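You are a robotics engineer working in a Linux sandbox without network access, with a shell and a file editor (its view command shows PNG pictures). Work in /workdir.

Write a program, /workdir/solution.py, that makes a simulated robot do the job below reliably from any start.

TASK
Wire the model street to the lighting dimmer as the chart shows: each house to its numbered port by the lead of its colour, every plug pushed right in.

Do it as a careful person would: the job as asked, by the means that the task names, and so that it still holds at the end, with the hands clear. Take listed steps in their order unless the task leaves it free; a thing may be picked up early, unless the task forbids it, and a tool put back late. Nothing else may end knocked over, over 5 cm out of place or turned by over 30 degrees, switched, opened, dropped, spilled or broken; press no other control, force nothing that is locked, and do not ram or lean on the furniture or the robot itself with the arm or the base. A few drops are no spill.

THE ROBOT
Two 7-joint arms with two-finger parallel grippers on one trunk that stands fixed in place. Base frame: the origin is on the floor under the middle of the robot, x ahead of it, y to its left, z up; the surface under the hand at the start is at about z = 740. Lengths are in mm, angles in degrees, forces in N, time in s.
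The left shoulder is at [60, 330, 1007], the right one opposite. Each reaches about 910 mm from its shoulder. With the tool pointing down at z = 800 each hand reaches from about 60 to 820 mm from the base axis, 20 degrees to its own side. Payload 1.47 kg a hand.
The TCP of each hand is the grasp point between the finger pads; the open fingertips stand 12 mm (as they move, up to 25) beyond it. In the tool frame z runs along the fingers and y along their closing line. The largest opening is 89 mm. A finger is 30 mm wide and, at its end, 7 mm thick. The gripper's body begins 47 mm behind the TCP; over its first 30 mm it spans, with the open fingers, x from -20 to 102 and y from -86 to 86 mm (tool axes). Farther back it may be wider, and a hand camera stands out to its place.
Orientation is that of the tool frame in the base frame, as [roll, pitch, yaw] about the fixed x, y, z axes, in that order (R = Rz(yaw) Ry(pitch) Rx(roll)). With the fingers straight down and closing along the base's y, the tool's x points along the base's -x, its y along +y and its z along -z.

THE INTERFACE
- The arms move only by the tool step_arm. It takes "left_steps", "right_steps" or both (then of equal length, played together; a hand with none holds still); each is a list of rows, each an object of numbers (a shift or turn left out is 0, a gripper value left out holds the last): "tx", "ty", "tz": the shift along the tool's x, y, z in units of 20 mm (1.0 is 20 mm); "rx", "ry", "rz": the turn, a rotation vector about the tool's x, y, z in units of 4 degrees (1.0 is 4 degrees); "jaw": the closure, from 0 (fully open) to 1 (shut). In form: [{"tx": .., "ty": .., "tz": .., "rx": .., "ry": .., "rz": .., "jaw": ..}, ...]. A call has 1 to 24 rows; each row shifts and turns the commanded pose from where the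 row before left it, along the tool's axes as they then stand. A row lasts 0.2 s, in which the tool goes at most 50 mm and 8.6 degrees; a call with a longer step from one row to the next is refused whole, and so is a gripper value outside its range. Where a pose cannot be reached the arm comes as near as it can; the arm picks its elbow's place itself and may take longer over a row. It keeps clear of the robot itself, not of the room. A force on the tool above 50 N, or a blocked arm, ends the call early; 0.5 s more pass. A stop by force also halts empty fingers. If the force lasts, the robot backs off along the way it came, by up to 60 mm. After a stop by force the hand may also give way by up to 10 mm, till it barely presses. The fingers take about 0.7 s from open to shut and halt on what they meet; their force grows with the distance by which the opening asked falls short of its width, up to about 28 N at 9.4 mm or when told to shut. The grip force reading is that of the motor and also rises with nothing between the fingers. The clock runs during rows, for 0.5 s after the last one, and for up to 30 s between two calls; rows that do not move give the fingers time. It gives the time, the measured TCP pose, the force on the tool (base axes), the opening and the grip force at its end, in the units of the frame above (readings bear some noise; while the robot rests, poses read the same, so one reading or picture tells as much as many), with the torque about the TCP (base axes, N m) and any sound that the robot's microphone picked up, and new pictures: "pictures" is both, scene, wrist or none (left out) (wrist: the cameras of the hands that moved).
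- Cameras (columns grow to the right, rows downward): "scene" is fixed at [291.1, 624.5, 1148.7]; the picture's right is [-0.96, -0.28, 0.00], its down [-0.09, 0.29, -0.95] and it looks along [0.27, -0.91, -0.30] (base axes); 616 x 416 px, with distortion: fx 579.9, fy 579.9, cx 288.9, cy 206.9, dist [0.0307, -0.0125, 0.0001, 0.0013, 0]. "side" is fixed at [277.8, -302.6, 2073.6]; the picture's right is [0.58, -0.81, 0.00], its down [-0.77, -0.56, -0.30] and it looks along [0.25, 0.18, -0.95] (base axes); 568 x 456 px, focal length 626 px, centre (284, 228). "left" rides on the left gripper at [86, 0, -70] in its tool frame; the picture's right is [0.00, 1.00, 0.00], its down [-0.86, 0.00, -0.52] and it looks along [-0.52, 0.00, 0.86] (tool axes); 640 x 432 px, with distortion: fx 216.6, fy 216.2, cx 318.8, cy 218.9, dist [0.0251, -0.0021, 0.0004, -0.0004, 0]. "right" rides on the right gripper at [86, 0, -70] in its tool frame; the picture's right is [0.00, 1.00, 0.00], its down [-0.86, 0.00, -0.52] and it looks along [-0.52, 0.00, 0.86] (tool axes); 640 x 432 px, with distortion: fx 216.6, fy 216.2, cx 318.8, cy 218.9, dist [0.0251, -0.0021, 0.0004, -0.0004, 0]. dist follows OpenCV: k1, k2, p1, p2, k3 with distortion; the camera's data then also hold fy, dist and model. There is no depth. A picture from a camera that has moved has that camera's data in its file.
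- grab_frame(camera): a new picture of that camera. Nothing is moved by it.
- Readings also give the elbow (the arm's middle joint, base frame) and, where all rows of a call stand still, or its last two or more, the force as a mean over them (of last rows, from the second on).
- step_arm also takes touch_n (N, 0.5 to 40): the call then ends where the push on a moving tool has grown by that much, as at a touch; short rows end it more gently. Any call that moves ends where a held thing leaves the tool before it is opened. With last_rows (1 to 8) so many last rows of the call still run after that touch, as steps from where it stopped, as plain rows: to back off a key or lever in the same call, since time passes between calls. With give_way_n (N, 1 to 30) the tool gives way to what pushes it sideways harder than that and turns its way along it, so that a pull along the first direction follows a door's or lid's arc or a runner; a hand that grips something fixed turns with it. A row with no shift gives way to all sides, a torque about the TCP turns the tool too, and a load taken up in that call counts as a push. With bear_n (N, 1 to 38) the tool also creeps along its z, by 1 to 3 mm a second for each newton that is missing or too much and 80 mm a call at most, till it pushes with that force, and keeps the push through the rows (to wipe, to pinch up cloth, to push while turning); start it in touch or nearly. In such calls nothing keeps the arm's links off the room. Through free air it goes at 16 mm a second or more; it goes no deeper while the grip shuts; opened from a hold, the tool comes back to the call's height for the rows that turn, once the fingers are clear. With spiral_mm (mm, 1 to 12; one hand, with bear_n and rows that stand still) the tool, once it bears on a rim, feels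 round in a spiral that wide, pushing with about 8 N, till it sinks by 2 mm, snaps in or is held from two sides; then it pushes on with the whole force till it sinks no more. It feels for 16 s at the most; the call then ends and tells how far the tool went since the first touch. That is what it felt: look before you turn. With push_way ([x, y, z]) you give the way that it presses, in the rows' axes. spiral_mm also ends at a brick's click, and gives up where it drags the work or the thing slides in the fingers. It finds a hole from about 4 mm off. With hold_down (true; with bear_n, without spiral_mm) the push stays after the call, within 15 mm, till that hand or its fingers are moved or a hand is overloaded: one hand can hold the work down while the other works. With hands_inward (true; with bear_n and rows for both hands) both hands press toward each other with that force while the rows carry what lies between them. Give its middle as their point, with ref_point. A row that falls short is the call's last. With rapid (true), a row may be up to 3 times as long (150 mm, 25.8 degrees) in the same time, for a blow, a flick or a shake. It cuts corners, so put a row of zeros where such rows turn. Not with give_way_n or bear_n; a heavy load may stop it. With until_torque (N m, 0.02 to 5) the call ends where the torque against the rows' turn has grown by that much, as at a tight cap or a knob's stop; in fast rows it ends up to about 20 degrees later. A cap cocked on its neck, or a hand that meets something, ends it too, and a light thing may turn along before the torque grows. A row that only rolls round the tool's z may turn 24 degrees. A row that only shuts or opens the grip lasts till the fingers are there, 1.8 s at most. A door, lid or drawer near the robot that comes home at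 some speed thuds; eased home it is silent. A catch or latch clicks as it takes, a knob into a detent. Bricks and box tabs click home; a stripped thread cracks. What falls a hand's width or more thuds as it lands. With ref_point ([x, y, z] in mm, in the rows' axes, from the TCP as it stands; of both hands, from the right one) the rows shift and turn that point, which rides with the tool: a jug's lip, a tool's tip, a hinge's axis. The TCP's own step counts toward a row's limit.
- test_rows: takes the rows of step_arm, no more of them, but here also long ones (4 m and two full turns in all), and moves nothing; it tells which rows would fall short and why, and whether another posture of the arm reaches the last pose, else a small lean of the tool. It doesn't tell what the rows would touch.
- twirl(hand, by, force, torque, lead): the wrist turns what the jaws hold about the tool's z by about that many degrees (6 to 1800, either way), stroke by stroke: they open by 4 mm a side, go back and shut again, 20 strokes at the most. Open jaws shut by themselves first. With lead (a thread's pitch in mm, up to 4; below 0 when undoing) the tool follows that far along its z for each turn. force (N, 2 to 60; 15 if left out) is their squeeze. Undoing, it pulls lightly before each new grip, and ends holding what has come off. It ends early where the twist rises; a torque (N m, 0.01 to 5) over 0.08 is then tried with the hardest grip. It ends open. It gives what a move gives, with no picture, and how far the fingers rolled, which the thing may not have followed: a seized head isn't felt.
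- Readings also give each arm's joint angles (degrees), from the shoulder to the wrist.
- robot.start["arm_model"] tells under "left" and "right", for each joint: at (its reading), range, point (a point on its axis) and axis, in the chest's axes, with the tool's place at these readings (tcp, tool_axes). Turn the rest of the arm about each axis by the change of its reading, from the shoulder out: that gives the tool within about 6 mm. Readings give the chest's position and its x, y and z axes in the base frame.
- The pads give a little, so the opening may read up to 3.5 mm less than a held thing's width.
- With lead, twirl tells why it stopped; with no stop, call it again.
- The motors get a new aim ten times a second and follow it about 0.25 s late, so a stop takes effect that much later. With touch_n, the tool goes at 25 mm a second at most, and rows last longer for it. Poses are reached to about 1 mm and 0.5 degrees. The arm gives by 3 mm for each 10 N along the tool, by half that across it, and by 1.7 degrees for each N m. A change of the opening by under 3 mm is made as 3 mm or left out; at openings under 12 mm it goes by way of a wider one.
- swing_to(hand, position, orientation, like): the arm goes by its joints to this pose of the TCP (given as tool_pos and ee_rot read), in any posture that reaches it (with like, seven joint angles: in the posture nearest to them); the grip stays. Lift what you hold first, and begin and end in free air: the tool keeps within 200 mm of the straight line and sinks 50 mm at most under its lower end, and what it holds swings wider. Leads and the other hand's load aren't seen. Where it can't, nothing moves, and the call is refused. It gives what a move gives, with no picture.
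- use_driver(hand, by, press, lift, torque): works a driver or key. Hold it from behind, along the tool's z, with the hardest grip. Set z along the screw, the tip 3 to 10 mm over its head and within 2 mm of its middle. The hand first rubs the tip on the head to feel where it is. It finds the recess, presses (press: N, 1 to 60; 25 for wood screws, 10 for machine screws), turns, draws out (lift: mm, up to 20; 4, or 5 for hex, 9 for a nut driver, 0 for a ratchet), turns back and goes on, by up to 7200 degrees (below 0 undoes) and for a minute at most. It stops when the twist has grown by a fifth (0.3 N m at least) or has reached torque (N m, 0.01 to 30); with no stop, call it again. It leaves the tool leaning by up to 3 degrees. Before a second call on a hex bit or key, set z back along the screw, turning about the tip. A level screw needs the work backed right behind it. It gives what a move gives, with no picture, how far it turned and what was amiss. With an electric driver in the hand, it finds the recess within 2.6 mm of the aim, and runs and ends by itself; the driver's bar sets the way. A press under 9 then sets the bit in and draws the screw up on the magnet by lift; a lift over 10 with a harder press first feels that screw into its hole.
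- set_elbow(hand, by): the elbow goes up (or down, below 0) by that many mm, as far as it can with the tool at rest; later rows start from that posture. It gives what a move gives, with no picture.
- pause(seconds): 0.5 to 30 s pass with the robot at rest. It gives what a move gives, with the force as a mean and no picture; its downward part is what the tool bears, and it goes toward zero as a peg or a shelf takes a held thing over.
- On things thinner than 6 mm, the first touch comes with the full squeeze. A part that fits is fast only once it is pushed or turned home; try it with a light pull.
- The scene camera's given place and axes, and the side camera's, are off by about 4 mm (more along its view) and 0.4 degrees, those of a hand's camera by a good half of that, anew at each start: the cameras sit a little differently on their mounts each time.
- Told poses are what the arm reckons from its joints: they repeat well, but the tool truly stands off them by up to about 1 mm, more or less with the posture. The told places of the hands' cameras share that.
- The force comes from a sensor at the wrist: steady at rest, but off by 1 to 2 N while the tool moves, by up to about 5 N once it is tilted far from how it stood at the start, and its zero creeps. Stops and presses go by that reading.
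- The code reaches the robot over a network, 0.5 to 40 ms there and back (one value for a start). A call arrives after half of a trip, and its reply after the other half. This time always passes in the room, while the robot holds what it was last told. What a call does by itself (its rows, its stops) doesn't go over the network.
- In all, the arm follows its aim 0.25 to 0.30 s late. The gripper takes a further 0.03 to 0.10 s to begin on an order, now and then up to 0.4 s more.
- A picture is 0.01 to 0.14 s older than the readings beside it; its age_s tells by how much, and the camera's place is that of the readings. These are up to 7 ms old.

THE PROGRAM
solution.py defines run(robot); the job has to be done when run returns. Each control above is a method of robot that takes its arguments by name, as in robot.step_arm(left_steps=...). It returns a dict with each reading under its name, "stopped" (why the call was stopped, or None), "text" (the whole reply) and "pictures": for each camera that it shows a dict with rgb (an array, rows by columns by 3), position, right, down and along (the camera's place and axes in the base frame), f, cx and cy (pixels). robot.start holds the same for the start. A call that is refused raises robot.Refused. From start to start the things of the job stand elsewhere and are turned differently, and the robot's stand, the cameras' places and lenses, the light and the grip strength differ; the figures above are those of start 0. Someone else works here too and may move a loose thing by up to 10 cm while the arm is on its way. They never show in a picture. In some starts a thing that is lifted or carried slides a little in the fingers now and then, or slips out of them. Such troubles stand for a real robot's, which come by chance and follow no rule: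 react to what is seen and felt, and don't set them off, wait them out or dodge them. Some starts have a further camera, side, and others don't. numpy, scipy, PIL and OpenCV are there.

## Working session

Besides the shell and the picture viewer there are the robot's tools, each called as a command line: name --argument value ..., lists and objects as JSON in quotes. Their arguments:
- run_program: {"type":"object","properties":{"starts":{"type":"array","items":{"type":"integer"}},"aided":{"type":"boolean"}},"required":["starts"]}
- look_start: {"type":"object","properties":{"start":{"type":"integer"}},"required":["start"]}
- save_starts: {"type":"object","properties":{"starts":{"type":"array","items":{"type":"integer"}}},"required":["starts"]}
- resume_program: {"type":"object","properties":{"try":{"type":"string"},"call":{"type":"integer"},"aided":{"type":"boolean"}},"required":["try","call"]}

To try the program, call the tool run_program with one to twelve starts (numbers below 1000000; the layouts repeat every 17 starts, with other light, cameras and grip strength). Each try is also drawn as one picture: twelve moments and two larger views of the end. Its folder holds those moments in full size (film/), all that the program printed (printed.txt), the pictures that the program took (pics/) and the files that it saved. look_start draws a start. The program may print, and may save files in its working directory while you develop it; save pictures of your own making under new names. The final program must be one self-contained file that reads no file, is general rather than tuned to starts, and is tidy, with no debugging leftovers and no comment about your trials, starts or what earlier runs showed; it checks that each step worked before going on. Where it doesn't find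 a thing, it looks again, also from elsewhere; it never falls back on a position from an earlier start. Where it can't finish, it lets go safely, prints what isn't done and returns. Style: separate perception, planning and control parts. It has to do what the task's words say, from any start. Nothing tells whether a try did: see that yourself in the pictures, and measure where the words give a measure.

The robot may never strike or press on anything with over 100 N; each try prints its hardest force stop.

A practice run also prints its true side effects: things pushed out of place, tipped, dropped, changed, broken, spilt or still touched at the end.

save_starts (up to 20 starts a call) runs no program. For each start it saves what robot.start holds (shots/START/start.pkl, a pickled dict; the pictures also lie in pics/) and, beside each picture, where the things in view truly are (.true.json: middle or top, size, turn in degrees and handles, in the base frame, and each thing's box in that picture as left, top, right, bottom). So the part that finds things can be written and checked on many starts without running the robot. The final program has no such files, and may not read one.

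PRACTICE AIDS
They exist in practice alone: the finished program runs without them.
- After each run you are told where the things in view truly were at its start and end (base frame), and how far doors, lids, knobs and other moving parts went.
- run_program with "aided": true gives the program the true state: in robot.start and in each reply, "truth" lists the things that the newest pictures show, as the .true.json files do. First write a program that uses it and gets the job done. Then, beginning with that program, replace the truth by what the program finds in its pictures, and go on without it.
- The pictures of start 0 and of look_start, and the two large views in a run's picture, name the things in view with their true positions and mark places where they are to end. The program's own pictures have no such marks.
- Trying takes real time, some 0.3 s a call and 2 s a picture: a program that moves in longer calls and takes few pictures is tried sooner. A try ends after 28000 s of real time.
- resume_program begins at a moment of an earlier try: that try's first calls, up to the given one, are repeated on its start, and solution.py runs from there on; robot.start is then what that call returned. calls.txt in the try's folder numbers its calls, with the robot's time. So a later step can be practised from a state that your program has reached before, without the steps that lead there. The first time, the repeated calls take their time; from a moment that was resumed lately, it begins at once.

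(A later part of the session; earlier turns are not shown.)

run_program --starts '[240,241,242,243,244,245,246,247,248,249,250,251]'

```text
start 240: the program ran to its end; ended at 593 s after 285 calls; force stops 0; side effects: none; picture: runs/038_start240/film.png
truly, at the start (base frame, mm): red lead middle [509.0, 64.0, 742.0]; red jack plug middle [498.0, -65.0, 746.0], turned 165.0 degrees; red jack plug middle [454.0, -53.0, 746.0], turned 165.0 degrees; yellow lead middle [622.0, -395.0, 742.0]; yellow jack plug middle [560.0, -290.0, 746.0], turned 33.0 degrees; yellow jack plug middle [597.0, -266.0, 746.0], turned 33.0 degrees; green lead middle [638.0, 110.0, 743.0]; green jack plug middle [647.0, -22.0, 746.0], turned 157.0 degrees; green jack plug middle [605.0, -4.0, 746.0], turned 157.0 degrees; blue lead middle [468.0, -421.0, 742.0]; blue jack plug middle [435.0, -296.0, 746.0], turned -9.0 degrees; blue jack plug middle [480.0, -303.0, 746.0], turned -9.0 degrees; flat card box left front ear middle [467.0, 248.0, 741.0], turned to -0.0 degrees (shut 90.0, open 0.0); flat card box inner wall middle [573.0, 194.0, 741.0], turned to -0.0 degrees (shut 90.0, open 0.0); flat card box wall top middle [573.0, 221.0, 741.0], turned to -0.0 degrees (shut 90.0, open 0.0); flat card box front wall middle [573.0, 249.0, 741.0], turned to -0.0 degrees (shut 90.0, open 0.0)
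truly, at the end (base frame, mm): red lead middle [562.0, -93.0, 757.0]; red jack plug middle [657.0, 66.0, 774.0], turned -90.0 degrees; red jack plug middle [657.0, -246.0, 774.0], turned -90.0 degrees; yellow lead middle [574.0, -103.0, 755.0]; yellow jack plug middle [657.0, 6.0, 774.0], turned -90.0 degrees; yellow jack plug middle [657.0, -196.0, 774.0], turned -90.0 degrees; green lead middle [556.0, -203.0, 752.0]; green jack plug middle [657.0, -54.0, 774.0], turned -90.0 degrees; green jack plug middle [657.0, -346.0, 774.0], turned -90.0 degrees; blue lead middle [566.0, -218.0, 755.0]; blue jack plug middle [657.0, -114.0, 774.0], turned -90.0 degrees; blue jack plug middle [657.0, -296.0, 774.0], turned -90.0 degrees; flat card box inner wall middle [573.0, 194.0, 741.0], turned to 0.0 degrees (shut 90.0, open 0.0); flat card box wall top middle [573.0, 221.0, 741.0], turned to 0.0 degrees (shut 90.0, open 0.0)
truly, parts that move: flat card box left front ear turns from 90 (shut) to 0 (open) degrees: -0 at the start, -0 to -0 on the way, 0 at the end; flat card box inner wall turns from 90 (shut) to 0 (open) degrees: -0 at the start, -0 to -0 on the way, 0 at the end; flat card box wall top turns from 90 (shut) to 0 (open) degrees: -0 at the start, -0 to -0 on the way, 0 at the end; flat card box front wall turns from 90 (shut) to 0 (open) degrees: -0 at the start, -0 to -0 on the way, -0 at the end; flat card box right front ear turns from 90 (shut) to 0 (open) degrees: -0 at the start, -0 to -0 on the way, 0 at the end

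start 241: the program ran to its end; ended at 596 s after 271 calls; force stops 0; side effects: none; picture: runs/038_start241/film.png
truly, at the start (base frame, mm): red lead middle [518.0, 20.0, 743.0]; red jack plug middle [494.0, -110.0, 746.0], turned 168.0 degrees; red jack plug middle [457.0, -89.0, 746.0], turned 160.0 degrees; yellow lead middle [600.0, -419.0, 742.0]; yellow jack plug middle [602.0, -307.0, 746.0], turned 13.0 degrees; yellow jack plug middle [646.0, -297.0, 746.0], turned 13.0 degrees; green lead middle [559.0, -19.0, 742.0]; green jack plug middle [593.0, -142.0, 746.0], turned -179.0 degrees; green jack plug middle [548.0, -149.0, 746.0], turned -178.0 degrees; blue lead middle [482.0, -382.0, 742.0]; blue jack plug middle [433.0, -262.0, 746.0], turned 12.0 degrees; blue jack plug middle [478.0, -253.0, 746.0], turned 12.0 degrees; flat card box inner wall middle [573.0, 194.0, 741.0], turned to 0.0 degrees (shut 90.0, open 0.0); flat card box left front ear middle [467.0, 248.0, 741.0], turned to -0.0 degrees (shut 90.0, open 0.0); flat card box wall top middle [573.0, 221.0, 741.0], turned to -0.0 degrees (shut 90.0, open 0.0); flat card box front wall middle [573.0, 249.0, 741.0], turned to -0.0 degrees (shut 90.0, open 0.0)
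truly, at the end (base frame, mm): red lead middle [588.0, -74.0, 756.0]; red jack plug middle [657.0, -246.0, 774.0], turned -90.0 degrees; red jack plug middle [657.0, 66.0, 774.0], turned -90.0 degrees; yellow lead middle [605.0, -130.0, 759.0]; yellow jack plug middle [657.0, 6.0, 774.0], turned -90.0 degrees; yellow jack plug middle [657.0, -196.0, 774.0], turned -91.0 degrees; green lead middle [557.0, -201.0, 751.0]; green jack plug middle [657.0, -54.0, 774.0], turned -90.0 degrees; green jack plug middle [657.0, -346.0, 774.0], turned -90.0 degrees; blue lead middle [559.0, -205.0, 756.0]; blue jack plug middle [657.0, -114.0, 774.0], turned -90.0 degrees; blue jack plug middle [657.0, -296.0, 774.0], turned -90.0 degrees; flat card box inner wall middle [573.0, 194.0, 741.0], turned to 0.0 degrees (shut 90.0, open 0.0); wiring chart middle [919.0, -254.0, 873.0], turned -101.0 degrees; flat card box wall top middle [573.0, 221.0, 741.0], turned to -0.0 degrees (shut 90.0, open 0.0)
truly, parts that move: flat card box inner wall turns from 90 (shut) to 0 (open) degrees: 0 at the start, 0 to 0 on the way, 0 at the end; flat card box left front ear turns from 90 (shut) to 0 (open) degrees: -0 at the start, -0 to -0 on the way, -0 at the end; flat card box wall top turns from 90 (shut) to 0 (open) degrees: -0 at the start, -0 to -0 on the way, -0 at the end; flat card box front wall turns from 90 (shut) to 0 (open) degrees: -0 at the start, -0 to -0 on the way, -0 at the end; flat card box right front ear turns from 90 (shut) to 0 (open) degrees: -0 at the start, -0 to -0 on the way, -0 at the end

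start 242: the program ran to its end; ended at 535 s after 265 calls; force stops 0; side effects: none; picture: runs/038_start242/film.png
truly, at the start (base frame, mm): red lead middle [462.0, 62.0, 742.0]; red jack plug middle [500.0, -61.0, 746.0], turned -173.0 degrees; red jack plug middle [455.0, -66.0, 746.0], turned -173.0 degrees; yellow lead middle [623.0, -421.0, 742.0]; yellow jack plug middle [544.0, -318.0, 746.0], turned 27.0 degrees; yellow jack plug middle [584.0, -297.0, 746.0], turned 27.0 degrees; green lead middle [535.0, -48.0, 742.0]; green jack plug middle [510.0, -158.0, 746.0], turned -178.0 degrees; green jack plug middle [465.0, -159.0, 746.0], turned -178.0 degrees; blue lead middle [477.0, -463.0, 742.0]; blue jack plug middle [440.0, -341.0, 746.0], turned 8.0 degrees; blue jack plug middle [485.0, -334.0, 746.0], turned 8.0 degrees; flat card box inner wall middle [573.0, 144.0, 741.0], turned to 0.0 degrees (shut 90.0, open 0.0); flat card box left front ear middle [467.0, 198.0, 741.0], turned to -0.0 degrees (shut 90.0, open 0.0); flat card box wall top middle [573.0, 171.0, 741.0], turned to -0.0 degrees (shut 90.0, open 0.0); flat card box front wall middle [573.0, 199.0, 741.0], turned to -0.0 degrees (shut 90.0, open 0.0)
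truly, at the end (base frame, mm): red lead middle [560.0, -139.0, 758.0]; red jack plug middle [657.0, 16.0, 774.0], turned -90.0 degrees; red jack plug middle [657.0, -296.0, 774.0], turned -90.0 degrees; yellow lead middle [564.0, -151.0, 750.0]; yellow jack plug middle [657.0, -44.0, 774.0], turned -90.0 degrees; yellow jack plug middle [657.0, -246.0, 774.0], turned -90.0 degrees; green lead middle [584.0, -252.0, 758.0]; green jack plug middle [657.0, -396.0, 774.0], turned -90.0 degrees; green jack plug middle [657.0, -104.0, 774.0], turned -90.0 degrees; blue lead middle [563.0, -255.0, 753.0]; blue jack plug middle [657.0, -164.0, 774.0], turned -90.0 degrees; blue jack plug middle [657.0, -346.0, 774.0], turned -90.0 degrees; flat card box inner wall middle [573.0, 144.0, 741.0], turned to 0.0 degrees (shut 90.0, open 0.0); wiring chart middle [937.0, -135.0, 873.0], turned -95.0 degrees; flat card box wall top middle [573.0, 171.0, 741.0], turned to 0.0 degrees (shut 90.0, open 0.0)
truly, parts that move: flat card box inner wall turns from 90 (shut) to 0 (open) degrees: 0 at the start, 0 to 0 on the way, 0 at the end; flat card box left front ear turns from 90 (shut) to 0 (open) degrees: -0 at the start, -0 to -0 on the way, 0 at the end; flat card box wall top turns from 90 (shut) to 0 (open) degrees: -0 at the start, -0 to -0 on the way, 0 at the end; flat card box front wall turns from 90 (shut) to 0 (open) degrees: -0 at the start, -0 to -0 on the way, -0 at the end; flat card box right front ear turns from 90 (shut) to 0 (open) degrees: -0 at the start, -0 to -0 on the way, -0 at the end
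Trying again: the fingers landed on something.

start 243: the program ran to its end; ended at 663 s after 305 calls; force stops 0; side effects: none; picture: runs/038_start243/film.png
truly, at the start (base frame, mm): red lead middle [454.0, 34.0, 742.0]; red jack plug middle [500.0, -87.0, 746.0], turned -169.0 degrees; red jack plug middle [455.0, -95.0, 746.0], turned -169.0 degrees; yellow lead middle [517.0, -396.0, 742.0]; yellow jack plug middle [482.0, -271.0, 746.0], turned 6.0 degrees; yellow jack plug middle [527.0, -267.0, 746.0], turned 6.0 degrees; green lead middle [620.0, -7.0, 742.0]; green jack plug middle [628.0, -139.0, 746.0], turned 161.0 degrees; green jack plug middle [585.0, -125.0, 746.0], turned 161.0 degrees; blue lead middle [528.0, -304.0, 743.0]; blue jack plug middle [479.0, -184.0, 746.0], turned 10.0 degrees; blue jack plug middle [525.0, -175.0, 746.0], turned 11.0 degrees; flat card box inner wall middle [573.0, 194.0, 741.0], turned to 0.0 degrees (shut 90.0, open 0.0); flat card box wall top middle [573.0, 221.0, 741.0], turned to -0.0 degrees (shut 90.0, open 0.0); flat card box left front ear middle [467.0, 248.0, 741.0], turned to -0.0 degrees (shut 90.0, open 0.0); flat card box front wall middle [573.0, 249.0, 741.0], turned to -0.0 degrees (shut 90.0, open 0.0)
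truly, at the end (base frame, mm): red lead middle [563.0, -88.0, 753.0]; red jack plug middle [657.0, 66.0, 774.0], turned -90.0 degrees; red jack plug middle [657.0, -246.0, 774.0], turned -90.0 degrees; yellow lead middle [593.0, -120.0, 758.0]; yellow jack plug middle [657.0, -196.0, 774.0], turned -90.0 degrees; yellow jack plug middle [657.0, 6.0, 774.0], turned -90.0 degrees; green lead middle [557.0, -205.0, 753.0]; green jack plug middle [657.0, -54.0, 774.0], turned -90.0 degrees; green jack plug middle [657.0, -346.0, 774.0], turned -90.0 degrees; blue lead middle [547.0, -232.0, 751.0]; blue jack plug middle [657.0, -114.0, 774.0], turned -90.0 degrees; blue jack plug middle [657.0, -296.0, 774.0], turned -90.0 degrees; wiring chart middle [877.0, -126.0, 873.0], turned -90.0 degrees; flat card box inner wall middle [573.0, 194.0, 741.0], turned to 0.0 degrees (shut 90.0, open 0.0); flat card box wall top middle [573.0, 221.0, 741.0], turned to -0.0 degrees (shut 90.0, open 0.0)
truly, parts that move: flat card box inner wall turns from 90 (shut) to 0 (open) degrees: 0 at the start, 0 to 0 on the way, 0 at the end; flat card box wall top turns from 90 (shut) to 0 (open) degrees: -0 at the start, -0 to -0 on the way, -0 at the end; flat card box left front ear turns from 90 (shut) to 0 (open) degrees: -0 at the start, -0 to -0 on the way, -0 at the end; flat card box front wall turns from 90 (shut) to 0 (open) degrees: -0 at the start, -0 to -0 on the way, -0 at the end; flat card box right front ear turns from 90 (shut) to 0 (open) degrees: -0 at the start, -0 to -0 on the way, -0 at the end

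start 244: the program ran to its end; ended at 646 s after 313 calls; force stops 0; side effects: none; picture: runs/038_start244/film.png
truly, at the start (base frame, mm): red lead middle [363.0, 21.0, 740.0]; red jack plug middle [440.0, -82.0, 746.0], turned -153.0 degrees; red jack plug middle [399.0, -103.0, 746.0], turned -153.0 degrees; yellow lead middle [583.0, -408.0, 742.0]; yellow jack plug middle [526.0, -293.0, 746.0], turned 16.0 degrees; yellow jack plug middle [569.0, -280.0, 746.0], turned 16.0 degrees; green lead middle [589.0, 46.0, 742.0]; green jack plug middle [602.0, -87.0, 746.0], turned 157.0 degrees; green jack plug middle [560.0, -69.0, 746.0], turned 157.0 degrees; blue lead middle [418.0, -338.0, 742.0]; blue jack plug middle [383.0, -213.0, 746.0], turned 5.0 degrees; blue jack plug middle [428.0, -209.0, 746.0], turned 5.0 degrees; flat card box left front ear middle [417.0, 248.0, 741.0], turned to -0.0 degrees (shut 90.0, open 0.0); flat card box inner wall middle [523.0, 194.0, 741.0], turned to 0.0 degrees (shut 90.0, open 0.0); flat card box wall top middle [523.0, 221.0, 741.0], turned to -0.0 degrees (shut 90.0, open 0.0); flat card box front wall middle [523.0, 249.0, 741.0], turned to -0.0 degrees (shut 90.0, open 0.0)
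truly, at the end (base frame, mm): red lead middle [539.0, -90.0, 760.0]; red jack plug middle [607.0, -246.0, 774.0], turned -90.0 degrees; red jack plug middle [607.0, 66.0, 774.0], turned -90.0 degrees; yellow lead middle [518.0, -104.0, 754.0]; yellow jack plug middle [607.0, 6.0, 774.0], turned -90.0 degrees; yellow jack plug middle [607.0, -196.0, 774.0], turned -90.0 degrees; green lead middle [535.0, -199.0, 757.0]; green jack plug middle [607.0, -346.0, 774.0], turned -91.0 degrees; green jack plug middle [607.0, -54.0, 774.0], turned -90.0 degrees; blue lead middle [552.0, -222.0, 767.0]; blue jack plug middle [607.0, -296.0, 774.0], turned -90.0 degrees; blue jack plug middle [607.0, -114.0, 774.0], turned -90.0 degrees; wiring chart middle [859.0, -150.0, 873.0], turned -96.0 degrees; flat card box inner wall middle [523.0, 194.0, 741.0], turned to 0.0 degrees (shut 90.0, open 0.0); flat card box wall top middle [523.0, 221.0, 741.0], turned to -0.0 degrees (shut 90.0, open 0.0)
truly, parts that move: flat card box left front ear turns from 90 (shut) to 0 (open) degrees: -0 at the start, -0 to -0 on the way, -0 at the end; flat card box inner wall turns from 90 (shut) to 0 (open) degrees: 0 at the start, 0 to 0 on the way, 0 at the end; flat card box wall top turns from 90 (shut) to 0 (open) degrees: -0 at the start, -0 to -0 on the way, -0 at the end; flat card box front wall turns from 90 (shut) to 0 (open) degrees: -0 at the start, -0 to -0 on the way, -0 at the end; flat card box right front ear turns from 90 (shut) to 0 (open) degrees: -0 at the start, -0 to -0 on the way, -0 at the end
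Trying again: the fingers landed on something.

start 245: the program ran to its end; ended at 604 s after 289 calls; force stops 0; side effects: none; picture: runs/038_start245/film.png
truly, at the start (base frame, mm): red lead middle [540.0, 80.0, 743.0]; red jack plug middle [514.0, -47.0, 746.0], turned 158.0 degrees; red jack plug middle [471.0, -27.0, 746.0], turned 160.0 degrees; yellow lead middle [562.0, -421.0, 743.0]; yellow jack plug middle [549.0, -294.0, 746.0], turned -26.0 degrees; yellow jack plug middle [589.0, -313.0, 746.0], turned -26.0 degrees; green lead middle [502.0, 53.0, 743.0]; green jack plug middle [602.0, -31.0, 746.0], turned -141.0 degrees; green jack plug middle [566.0, -58.0, 746.0], turned -143.0 degrees; blue lead middle [601.0, -339.0, 742.0]; blue jack plug middle [582.0, -211.0, 746.0], turned -2.0 degrees; blue jack plug middle [628.0, -212.0, 746.0], turned -2.0 degrees; flat card box left front ear middle [467.0, 248.0, 741.0], turned to -0.0 degrees (shut 90.0, open 0.0); flat card box inner wall middle [573.0, 194.0, 741.0], turned to 0.0 degrees (shut 90.0, open 0.0); flat card box wall top middle [573.0, 221.0, 741.0], turned to -0.0 degrees (shut 90.0, open 0.0); flat card box front wall middle [573.0, 249.0, 741.0], turned to -0.0 degrees (shut 90.0, open 0.0)
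truly, at the end (base frame, mm): red lead middle [601.0, -77.0, 756.0]; red jack plug middle [657.0, -246.0, 774.0], turned -90.0 degrees; red jack plug middle [657.0, 66.0, 774.0], turned -90.0 degrees; yellow lead middle [579.0, -129.0, 757.0]; yellow jack plug middle [657.0, 6.0, 774.0], turned -90.0 degrees; yellow jack plug middle [657.0, -196.0, 774.0], turned -90.0 degrees; green lead middle [558.0, -204.0, 751.0]; green jack plug middle [657.0, -54.0, 774.0], turned -90.0 degrees; green jack plug middle [657.0, -346.0, 774.0], turned -90.0 degrees; blue lead middle [553.0, -247.0, 752.0]; blue jack plug middle [657.0, -114.0, 774.0], turned -90.0 degrees; blue jack plug middle [657.0, -296.0, 774.0], turned -90.0 degrees; flat card box inner wall middle [573.0, 194.0, 741.0], turned to 0.0 degrees (shut 90.0, open 0.0); wiring chart middle [917.0, -225.0, 873.0], turned -101.0 degrees; flat card box wall top middle [573.0, 221.0, 741.0], turned to -0.0 degrees (shut 90.0, open 0.0)
truly, parts that move: flat card box left front ear turns from 90 (shut) to 0 (open) degrees: -0 at the start, -0 to -0 on the way, -0 at the end; flat card box inner wall turns from 90 (shut) to 0 (open) degrees: 0 at the start, 0 to 0 on the way, 0 at the end; flat card box wall top turns from 90 (shut) to 0 (open) degrees: -0 at the start, -0 to -0 on the way, -0 at the end; flat card box front wall turns from 90 (shut) to 0 (open) degrees: -0 at the start, -0 to -0 on the way, -0 at the end; flat card box right front ear turns from 90 (shut) to 0 (open) degrees: -0 at the start, -0 to -0 on the way, -0 at the end

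start 246: the program ran to its end; ended at 616 s after 284 calls; force stops 0; side effects: none; picture: runs/038_start246/film.png
truly, at the start (base frame, mm): red lead middle [490.0, 20.0, 742.0]; red jack plug middle [497.0, -108.0, 746.0], turned 173.0 degrees; red jack plug middle [452.0, -103.0, 746.0], turned 173.0 degrees; yellow lead middle [567.0, -427.0, 742.0]; yellow jack plug middle [554.0, -303.0, 746.0], turned -15.0 degrees; yellow jack plug middle [597.0, -315.0, 746.0], turned -15.0 degrees; green lead middle [571.0, 85.0, 742.0]; green jack plug middle [606.0, -33.0, 746.0], turned -166.0 degrees; green jack plug middle [562.0, -44.0, 746.0], turned -166.0 degrees; blue lead middle [450.0, -341.0, 742.0]; blue jack plug middle [440.0, -212.0, 746.0], turned -6.0 degrees; blue jack plug middle [485.0, -217.0, 746.0], turned -6.0 degrees; flat card box left front ear middle [467.0, 248.0, 741.0], turned to -0.0 degrees (shut 90.0, open 0.0); flat card box inner wall middle [573.0, 194.0, 741.0], turned to 0.0 degrees (shut 90.0, open 0.0); flat card box wall top middle [573.0, 221.0, 741.0], turned to 0.0 degrees (shut 90.0, open 0.0); flat card box front wall middle [573.0, 249.0, 741.0], turned to -0.0 degrees (shut 90.0, open 0.0)
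truly, at the end (base frame, mm): red lead middle [602.0, -73.0, 758.0]; red jack plug middle [657.0, -246.0, 774.0], turned -90.0 degrees; red jack plug middle [657.0, 66.0, 774.0], turned -90.0 degrees; yellow lead middle [569.0, -121.0, 753.0]; yellow jack plug middle [657.0, 6.0, 774.0], turned -90.0 degrees; yellow jack plug middle [657.0, -196.0, 774.0], turned -90.0 degrees; green lead middle [558.0, -197.0, 750.0]; green jack plug middle [657.0, -54.0, 774.0], turned -90.0 degrees; green jack plug middle [657.0, -346.0, 774.0], turned -90.0 degrees; blue lead middle [557.0, -206.0, 758.0]; blue jack plug middle [657.0, -114.0, 774.0], turned -90.0 degrees; blue jack plug middle [657.0, -296.0, 774.0], turned -90.0 degrees; wiring chart middle [877.0, -181.0, 873.0], turned -98.0 degrees; flat card box inner wall middle [573.0, 194.0, 741.0], turned to 0.0 degrees (shut 90.0, open 0.0); flat card box wall top middle [573.0, 221.0, 741.0], turned to 0.0 degrees (shut 90.0, open 0.0)
truly, parts that move: flat card box left front ear turns from 90 (shut) to 0 (open) degrees: -0 at the start, -0 to -0 on the way, -0 at the end; flat card box inner wall turns from 90 (shut) to 0 (open) degrees: 0 at the start, 0 to 0 on the way, 0 at the end; flat card box wall top turns from 90 (shut) to 0 (open) degrees: 0 at the start, 0 to 0 on the way, 0 at the end; flat card box front wall turns from 90 (shut) to 0 (open) degrees: -0 at the start, -0 to -0 on the way, -0 at the end; flat card box right front ear turns from 90 (shut) to 0 (open) degrees: -0 at the start, -0 to -0 on the way, -0 at the end

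start 247: the program ran to its end; ended at 595 s after 286 calls; force stops 0; side effects: none; picture: runs/038_start247/film.png
truly, at the start (base frame, mm): red lead middle [548.0, 7.0, 743.0]; red jack plug middle [499.0, -112.0, 746.0], turned 146.0 degrees; red jack plug middle [459.0, -87.0, 746.0], turned 149.0 degrees; yellow lead middle [556.0, -400.0, 743.0]; yellow jack plug middle [554.0, -272.0, 746.0], turned -4.0 degrees; yellow jack plug middle [599.0, -277.0, 746.0], turned -10.0 degrees; green lead middle [571.0, -44.0, 743.0]; green jack plug middle [627.0, -165.0, 746.0], turned -167.0 degrees; green jack plug middle [579.0, -168.0, 746.0], turned -162.0 degrees; blue lead middle [501.0, -339.0, 742.0]; blue jack plug middle [464.0, -215.0, 746.0], turned 7.0 degrees; blue jack plug middle [509.0, -210.0, 746.0], turned 5.0 degrees; flat card box inner wall middle [573.0, 194.0, 741.0], turned to 0.0 degrees (shut 90.0, open 0.0); flat card box wall top middle [573.0, 221.0, 741.0], turned to -0.0 degrees (shut 90.0, open 0.0); flat card box left front ear middle [467.0, 248.0, 741.0], turned to -0.0 degrees (shut 90.0, open 0.0); flat card box front wall middle [573.0, 249.0, 741.0], turned to -0.0 degrees (shut 90.0, open 0.0)
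truly, at the end (base frame, mm): red lead middle [602.0, -69.0, 759.0]; red jack plug middle [657.0, -246.0, 774.0], turned -91.0 degrees; red jack plug middle [657.0, 66.0, 774.0], turned -90.0 degrees; yellow lead middle [578.0, -114.0, 760.0]; yellow jack plug middle [657.0, 6.0, 774.0], turned -90.0 degrees; yellow jack plug middle [657.0, -196.0, 774.0], turned -90.0 degrees; green lead middle [558.0, -199.0, 753.0]; green jack plug middle [657.0, -54.0, 774.0], turned -90.0 degrees; green jack plug middle [657.0, -346.0, 774.0], turned -90.0 degrees; blue lead middle [557.0, -194.0, 765.0]; blue jack plug middle [657.0, -296.0, 774.0], turned -90.0 degrees; blue jack plug middle [657.0, -114.0, 774.0], turned -90.0 degrees; flat card box inner wall middle [573.0, 194.0, 741.0], turned to 0.0 degrees (shut 90.0, open 0.0); wiring chart middle [921.0, -228.0, 873.0], turned -99.0 degrees; flat card box wall top middle [573.0, 221.0, 741.0], turned to -0.0 degrees (shut 90.0, open 0.0)
truly, parts that move: flat card box inner wall turns from 90 (shut) to 0 (open) degrees: 0 at the start, 0 to 0 on the way, 0 at the end; flat card box wall top turns from 90 (shut) to 0 (open) degrees: -0 at the start, -0 to -0 on the way, -0 at the end; flat card box left front ear turns from 90 (shut) to 0 (open) degrees: -0 at the start, -0 to -0 on the way, -0 at the end; flat card box front wall turns from 90 (shut) to 0 (open) degrees: -0 at the start, -0 to -0 on the way, -0 at the end; flat card box right front ear turns from 90 (shut) to 0 (open) degrees: -0 at the start, -0 to -0 on the way, -0 at the end

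start 248: the program ran to its end; ended at 703 s after 343 calls; force stops 0; side effects: none; picture: runs/038_start248/film.png
truly, at the start (base frame, mm): red lead middle [433.0, 42.0, 742.0]; red jack plug middle [409.0, -84.0, 746.0], turned 159.0 degrees; red jack plug middle [366.0, -68.0, 746.0], turned 159.0 degrees; yellow lead middle [513.0, -287.0, 743.0]; yellow jack plug middle [509.0, -157.0, 746.0], turned -14.0 degrees; yellow jack plug middle [555.0, -166.0, 746.0], turned -6.0 degrees; green lead middle [529.0, 48.0, 742.0]; green jack plug middle [536.0, -83.0, 746.0], turned 163.0 degrees; green jack plug middle [493.0, -69.0, 746.0], turned 163.0 degrees; blue lead middle [505.0, -355.0, 743.0]; blue jack plug middle [470.0, -233.0, 746.0], turned 6.0 degrees; blue jack plug middle [515.0, -225.0, 746.0], turned -2.0 degrees; flat card box inner wall middle [473.0, 194.0, 741.0], turned to 0.0 degrees (shut 90.0, open 0.0); flat card box wall top middle [473.0, 221.0, 741.0], turned to -0.0 degrees (shut 90.0, open 0.0); flat card box left front ear middle [367.0, 248.0, 741.0], turned to -0.0 degrees (shut 90.0, open 0.0); flat card box front wall middle [473.0, 249.0, 741.0], turned to -0.0 degrees (shut 90.0, open 0.0)
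truly, at the end (base frame, mm): red lead middle [463.0, -90.0, 758.0]; red jack plug middle [557.0, 66.0, 774.0], turned -90.0 degrees; red jack plug middle [557.0, -246.0, 774.0], turned -90.0 degrees; yellow lead middle [542.0, -122.0, 752.0]; yellow jack plug middle [557.0, -196.0, 774.0], turned -90.0 degrees; yellow jack plug middle [557.0, 6.0, 774.0], turned -88.0 degrees; green lead middle [512.0, -152.0, 769.0]; green jack plug middle [557.0, -54.0, 774.0], turned -91.0 degrees; green jack plug middle [557.0, -345.0, 774.0], turned -91.0 degrees; blue lead middle [459.0, -235.0, 763.0]; blue jack plug middle [557.0, -114.0, 774.0], turned -90.0 degrees; blue jack plug middle [557.0, -296.0, 774.0], turned -89.0 degrees; wiring chart middle [757.0, -72.0, 873.0], turned -89.0 degrees; flat card box inner wall middle [473.0, 194.0, 741.0], turned to 0.0 degrees (shut 90.0, open 0.0); flat card box wall top middle [473.0, 221.0, 741.0], turned to 0.0 degrees (shut 90.0, open 0.0)
truly, parts that move: flat card box inner wall turns from 90 (shut) to 0 (open) degrees: 0 at the start, 0 to 0 on the way, 0 at the end; flat card box wall top turns from 90 (shut) to 0 (open) degrees: -0 at the start, -0 to -0 on the way, 0 at the end; flat card box left front ear turns from 90 (shut) to 0 (open) degrees: -0 at the start, -0 to -0 on the way, 0 at the end; flat card box front wall turns from 90 (shut) to 0 (open) degrees: -0 at the start, -0 to -0 on the way, -0 at the end; flat card box right front ear turns from 90 (shut) to 0 (open) degrees: -0 at the start, -0 to -0 on the way, 0 at the end
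Trying again: there is no room to grasp the blue plug.
Trying again: there is no room to grasp the blue plug.

start 249: the program ran to its end; ended at 513 s after 261 calls; force stops 0; side effects: none; picture: runs/038_start249/film.png
truly, at the start (base frame, mm): red lead middle [340.0, 62.0, 742.0]; red jack plug middle [366.0, -65.0, 746.0], turned -178.0 degrees; red jack plug middle [321.0, -66.0, 746.0], turned -178.0 degrees; yellow lead middle [492.0, -350.0, 742.0]; yellow jack plug middle [494.0, -221.0, 746.0], turned -11.0 degrees; yellow jack plug middle [538.0, -229.0, 746.0], turned -11.0 degrees; green lead middle [464.0, 0.0, 742.0]; green jack plug middle [465.0, -129.0, 746.0], turned 170.0 degrees; green jack plug middle [420.0, -122.0, 746.0], turned 170.0 degrees; blue lead middle [351.0, -298.0, 742.0]; blue jack plug middle [338.0, -170.0, 746.0], turned -5.0 degrees; blue jack plug middle [383.0, -174.0, 746.0], turned -5.0 degrees; flat card box inner wall middle [473.0, 194.0, 741.0], turned to 0.0 degrees (shut 90.0, open 0.0); flat card box wall top middle [473.0, 221.0, 741.0], turned to -0.0 degrees (shut 90.0, open 0.0); flat card box front wall middle [473.0, 249.0, 741.0], turned to -0.0 degrees (shut 90.0, open 0.0); flat card box left front ear middle [367.0, 248.0, 741.0], turned to -0.0 degrees (shut 90.0, open 0.0)
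truly, at the end (base frame, mm): red lead middle [461.0, -90.0, 755.0]; red jack plug middle [557.0, 66.0, 774.0], turned -90.0 degrees; red jack plug middle [557.0, -246.0, 774.0], turned -90.0 degrees; yellow lead middle [524.0, -79.0, 751.0]; yellow jack plug middle [557.0, -196.0, 774.0], turned -90.0 degrees; yellow jack plug middle [557.0, 6.0, 774.0], turned -90.0 degrees; green lead middle [487.0, -200.0, 757.0]; green jack plug middle [557.0, -346.0, 774.0], turned -90.0 degrees; green jack plug middle [557.0, -54.0, 774.0], turned -90.0 degrees; blue lead middle [489.0, -238.0, 767.0]; blue jack plug middle [557.0, -296.0, 774.0], turned -90.0 degrees; blue jack plug middle [557.0, -114.0, 774.0], turned -90.0 degrees; flat card box inner wall middle [473.0, 194.0, 741.0], turned to 0.0 degrees (shut 90.0, open 0.0); wiring chart middle [831.0, -126.0, 873.0], turned -89.0 degrees; flat card box wall top middle [473.0, 221.0, 741.0], turned to -0.0 degrees (shut 90.0, open 0.0)
truly, parts that move: flat card box inner wall turns from 90 (shut) to 0 (open) degrees: 0 at the start, 0 to 0 on the way, 0 at the end; flat card box wall top turns from 90 (shut) to 0 (open) degrees: -0 at the start, -0 to -0 on the way, -0 at the end; flat card box front wall turns from 90 (shut) to 0 (open) degrees: -0 at the start, -0 to -0 on the way, -0 at the end; flat card box left front ear turns from 90 (shut) to 0 (open) degrees: -0 at the start, -0 to -0 on the way, -0 at the end; flat card box right front ear turns from 90 (shut) to 0 (open) degrees: -0 at the start, -0 to -0 on the way, -0 at the end

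start 250: the program ran to its end; ended at 656 s after 303 calls; force stops 0; side effects: none; picture: runs/038_start250/film.png
truly, at the start (base frame, mm): red lead middle [499.0, 41.0, 742.0]; red jack plug middle [518.0, -87.0, 746.0], turned 178.0 degrees; red jack plug middle [472.0, -85.0, 746.0], turned 178.0 degrees; yellow lead middle [598.0, -396.0, 743.0]; yellow jack plug middle [578.0, -268.0, 746.0], turned -1.0 degrees; yellow jack plug middle [624.0, -269.0, 746.0], turned -2.0 degrees; green lead middle [590.0, -41.0, 742.0]; green jack plug middle [609.0, -169.0, 746.0], turned 178.0 degrees; green jack plug middle [563.0, -168.0, 746.0], turned 178.0 degrees; blue lead middle [534.0, -286.0, 742.0]; blue jack plug middle [467.0, -175.0, 746.0], turned 21.0 degrees; blue jack plug middle [509.0, -159.0, 746.0], turned 21.0 degrees; flat card box inner wall middle [573.0, 194.0, 741.0], turned to 0.0 degrees (shut 90.0, open 0.0); flat card box left front ear middle [467.0, 248.0, 741.0], turned to -0.0 degrees (shut 90.0, open 0.0); flat card box wall top middle [573.0, 221.0, 741.0], turned to -0.0 degrees (shut 90.0, open 0.0); flat card box front wall middle [573.0, 249.0, 741.0], turned to -0.0 degrees (shut 90.0, open 0.0)
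truly, at the end (base frame, mm): red lead middle [561.0, -90.0, 754.0]; red jack plug middle [657.0, 66.0, 774.0], turned -90.0 degrees; red jack plug middle [657.0, -246.0, 774.0], turned -90.0 degrees; yellow lead middle [625.0, -74.0, 750.0]; yellow jack plug middle [657.0, -196.0, 774.0], turned -91.0 degrees; yellow jack plug middle [657.0, 6.0, 774.0], turned -90.0 degrees; green lead middle [556.0, -200.0, 758.0]; green jack plug middle [657.0, -54.0, 774.0], turned -90.0 degrees; green jack plug middle [657.0, -346.0, 774.0], turned -90.0 degrees; blue lead middle [550.0, -215.0, 755.0]; blue jack plug middle [657.0, -114.0, 774.0], turned -90.0 degrees; blue jack plug middle [657.0, -296.0, 774.0], turned -90.0 degrees; wiring chart middle [875.0, -89.0, 873.0], turned -85.0 degrees; flat card box inner wall middle [573.0, 194.0, 741.0], turned to 0.0 degrees (shut 90.0, open 0.0); flat card box wall top middle [573.0, 221.0, 741.0], turned to -0.0 degrees (shut 90.0, open 0.0)
truly, parts that move: flat card box inner wall turns from 90 (shut) to 0 (open) degrees: 0 at the start, 0 to 0 on the way, 0 at the end; flat card box left front ear turns from 90 (shut) to 0 (open) degrees: -0 at the start, -0 to -0 on the way, -0 at the end; flat card box wall top turns from 90 (shut) to 0 (open) degrees: -0 at the start, -0 to -0 on the way, -0 at the end; flat card box front wall turns from 90 (shut) to 0 (open) degrees: -0 at the start, -0 to -0 on the way, -0 at the end; flat card box right front ear turns from 90 (shut) to 0 (open) degrees: -0 at the start, -0 to -0 on the way, -0 at the end

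start 251: the program ran to its end; ended at 543 s after 256 calls; force stops 0; side effects: none; picture: runs/038_start251/film.png
truly, at the start (base frame, mm): red lead middle [467.0, 107.0, 742.0]; red jack plug middle [505.0, -16.0, 746.0], turned -173.0 degrees; red jack plug middle [459.0, -22.0, 746.0], turned -173.0 degrees; yellow lead middle [623.0, -296.0, 742.0]; yellow jack plug middle [617.0, -167.0, 746.0], turned -7.0 degrees; yellow jack plug middle [661.0, -172.0, 746.0], turned -7.0 degrees; green lead middle [597.0, 56.0, 742.0]; green jack plug middle [622.0, -74.0, 746.0], turned 169.0 degrees; green jack plug middle [578.0, -66.0, 746.0], turned 169.0 degrees; blue lead middle [397.0, -361.0, 728.0]; blue jack plug middle [432.0, -238.0, 746.0], turned -32.0 degrees; blue jack plug middle [473.0, -263.0, 746.0], turned -32.0 degrees; flat card box inner wall middle [573.0, 194.0, 741.0], turned to 0.0 degrees (shut 90.0, open 0.0); flat card box wall top middle [573.0, 221.0, 741.0], turned to -0.0 degrees (shut 90.0, open 0.0); flat card box left front ear middle [467.0, 248.0, 741.0], turned to -0.0 degrees (shut 90.0, open 0.0); flat card box front wall middle [573.0, 249.0, 741.0], turned to -0.0 degrees (shut 90.0, open 0.0)
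truly, at the end (base frame, mm): red lead middle [561.0, -91.0, 754.0]; red jack plug middle [657.0, 66.0, 774.0], turned -90.0 degrees; red jack plug middle [657.0, -246.0, 774.0], turned -90.0 degrees; yellow lead middle [573.0, -91.0, 757.0]; yellow jack plug middle [657.0, 6.0, 774.0], turned -90.0 degrees; yellow jack plug middle [657.0, -196.0, 774.0], turned -90.0 degrees; green lead middle [556.0, -201.0, 752.0]; green jack plug middle [657.0, -54.0, 774.0], turned -90.0 degrees; green jack plug middle [657.0, -346.0, 774.0], turned -90.0 degrees; blue lead middle [554.0, -209.0, 757.0]; blue jack plug middle [657.0, -114.0, 774.0], turned -90.0 degrees; blue jack plug middle [657.0, -296.0, 774.0], turned -90.0 degrees; flat card box inner wall middle [573.0, 194.0, 741.0], turned to 0.0 degrees (shut 90.0, open 0.0); wiring chart middle [939.0, -96.0, 873.0], turned -101.0 degrees; flat card box wall top middle [573.0, 221.0, 741.0], turned to 0.0 degrees (shut 90.0, open 0.0)
truly, parts that move: flat card box inner wall turns from 90 (shut) to 0 (open) degrees: 0 at the start, 0 to 0 on the way, 0 at the end; flat card box wall top turns from 90 (shut) to 0 (open) degrees: -0 at the start, -0 to -0 on the way, 0 at the end; flat card box left front ear turns from 90 (shut) to 0 (open) degrees: -0 at the start, -0 to -0 on the way, 0 at the end; flat card box front wall turns from 90 (shut) to 0 (open) degrees: -0 at the start, -0 to -0 on the way, -0 at the end; flat card box right front ear turns from 90 (shut) to 0 (open) degrees: -0 at the start, -0 to -0 on the way, -0 at the end
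```

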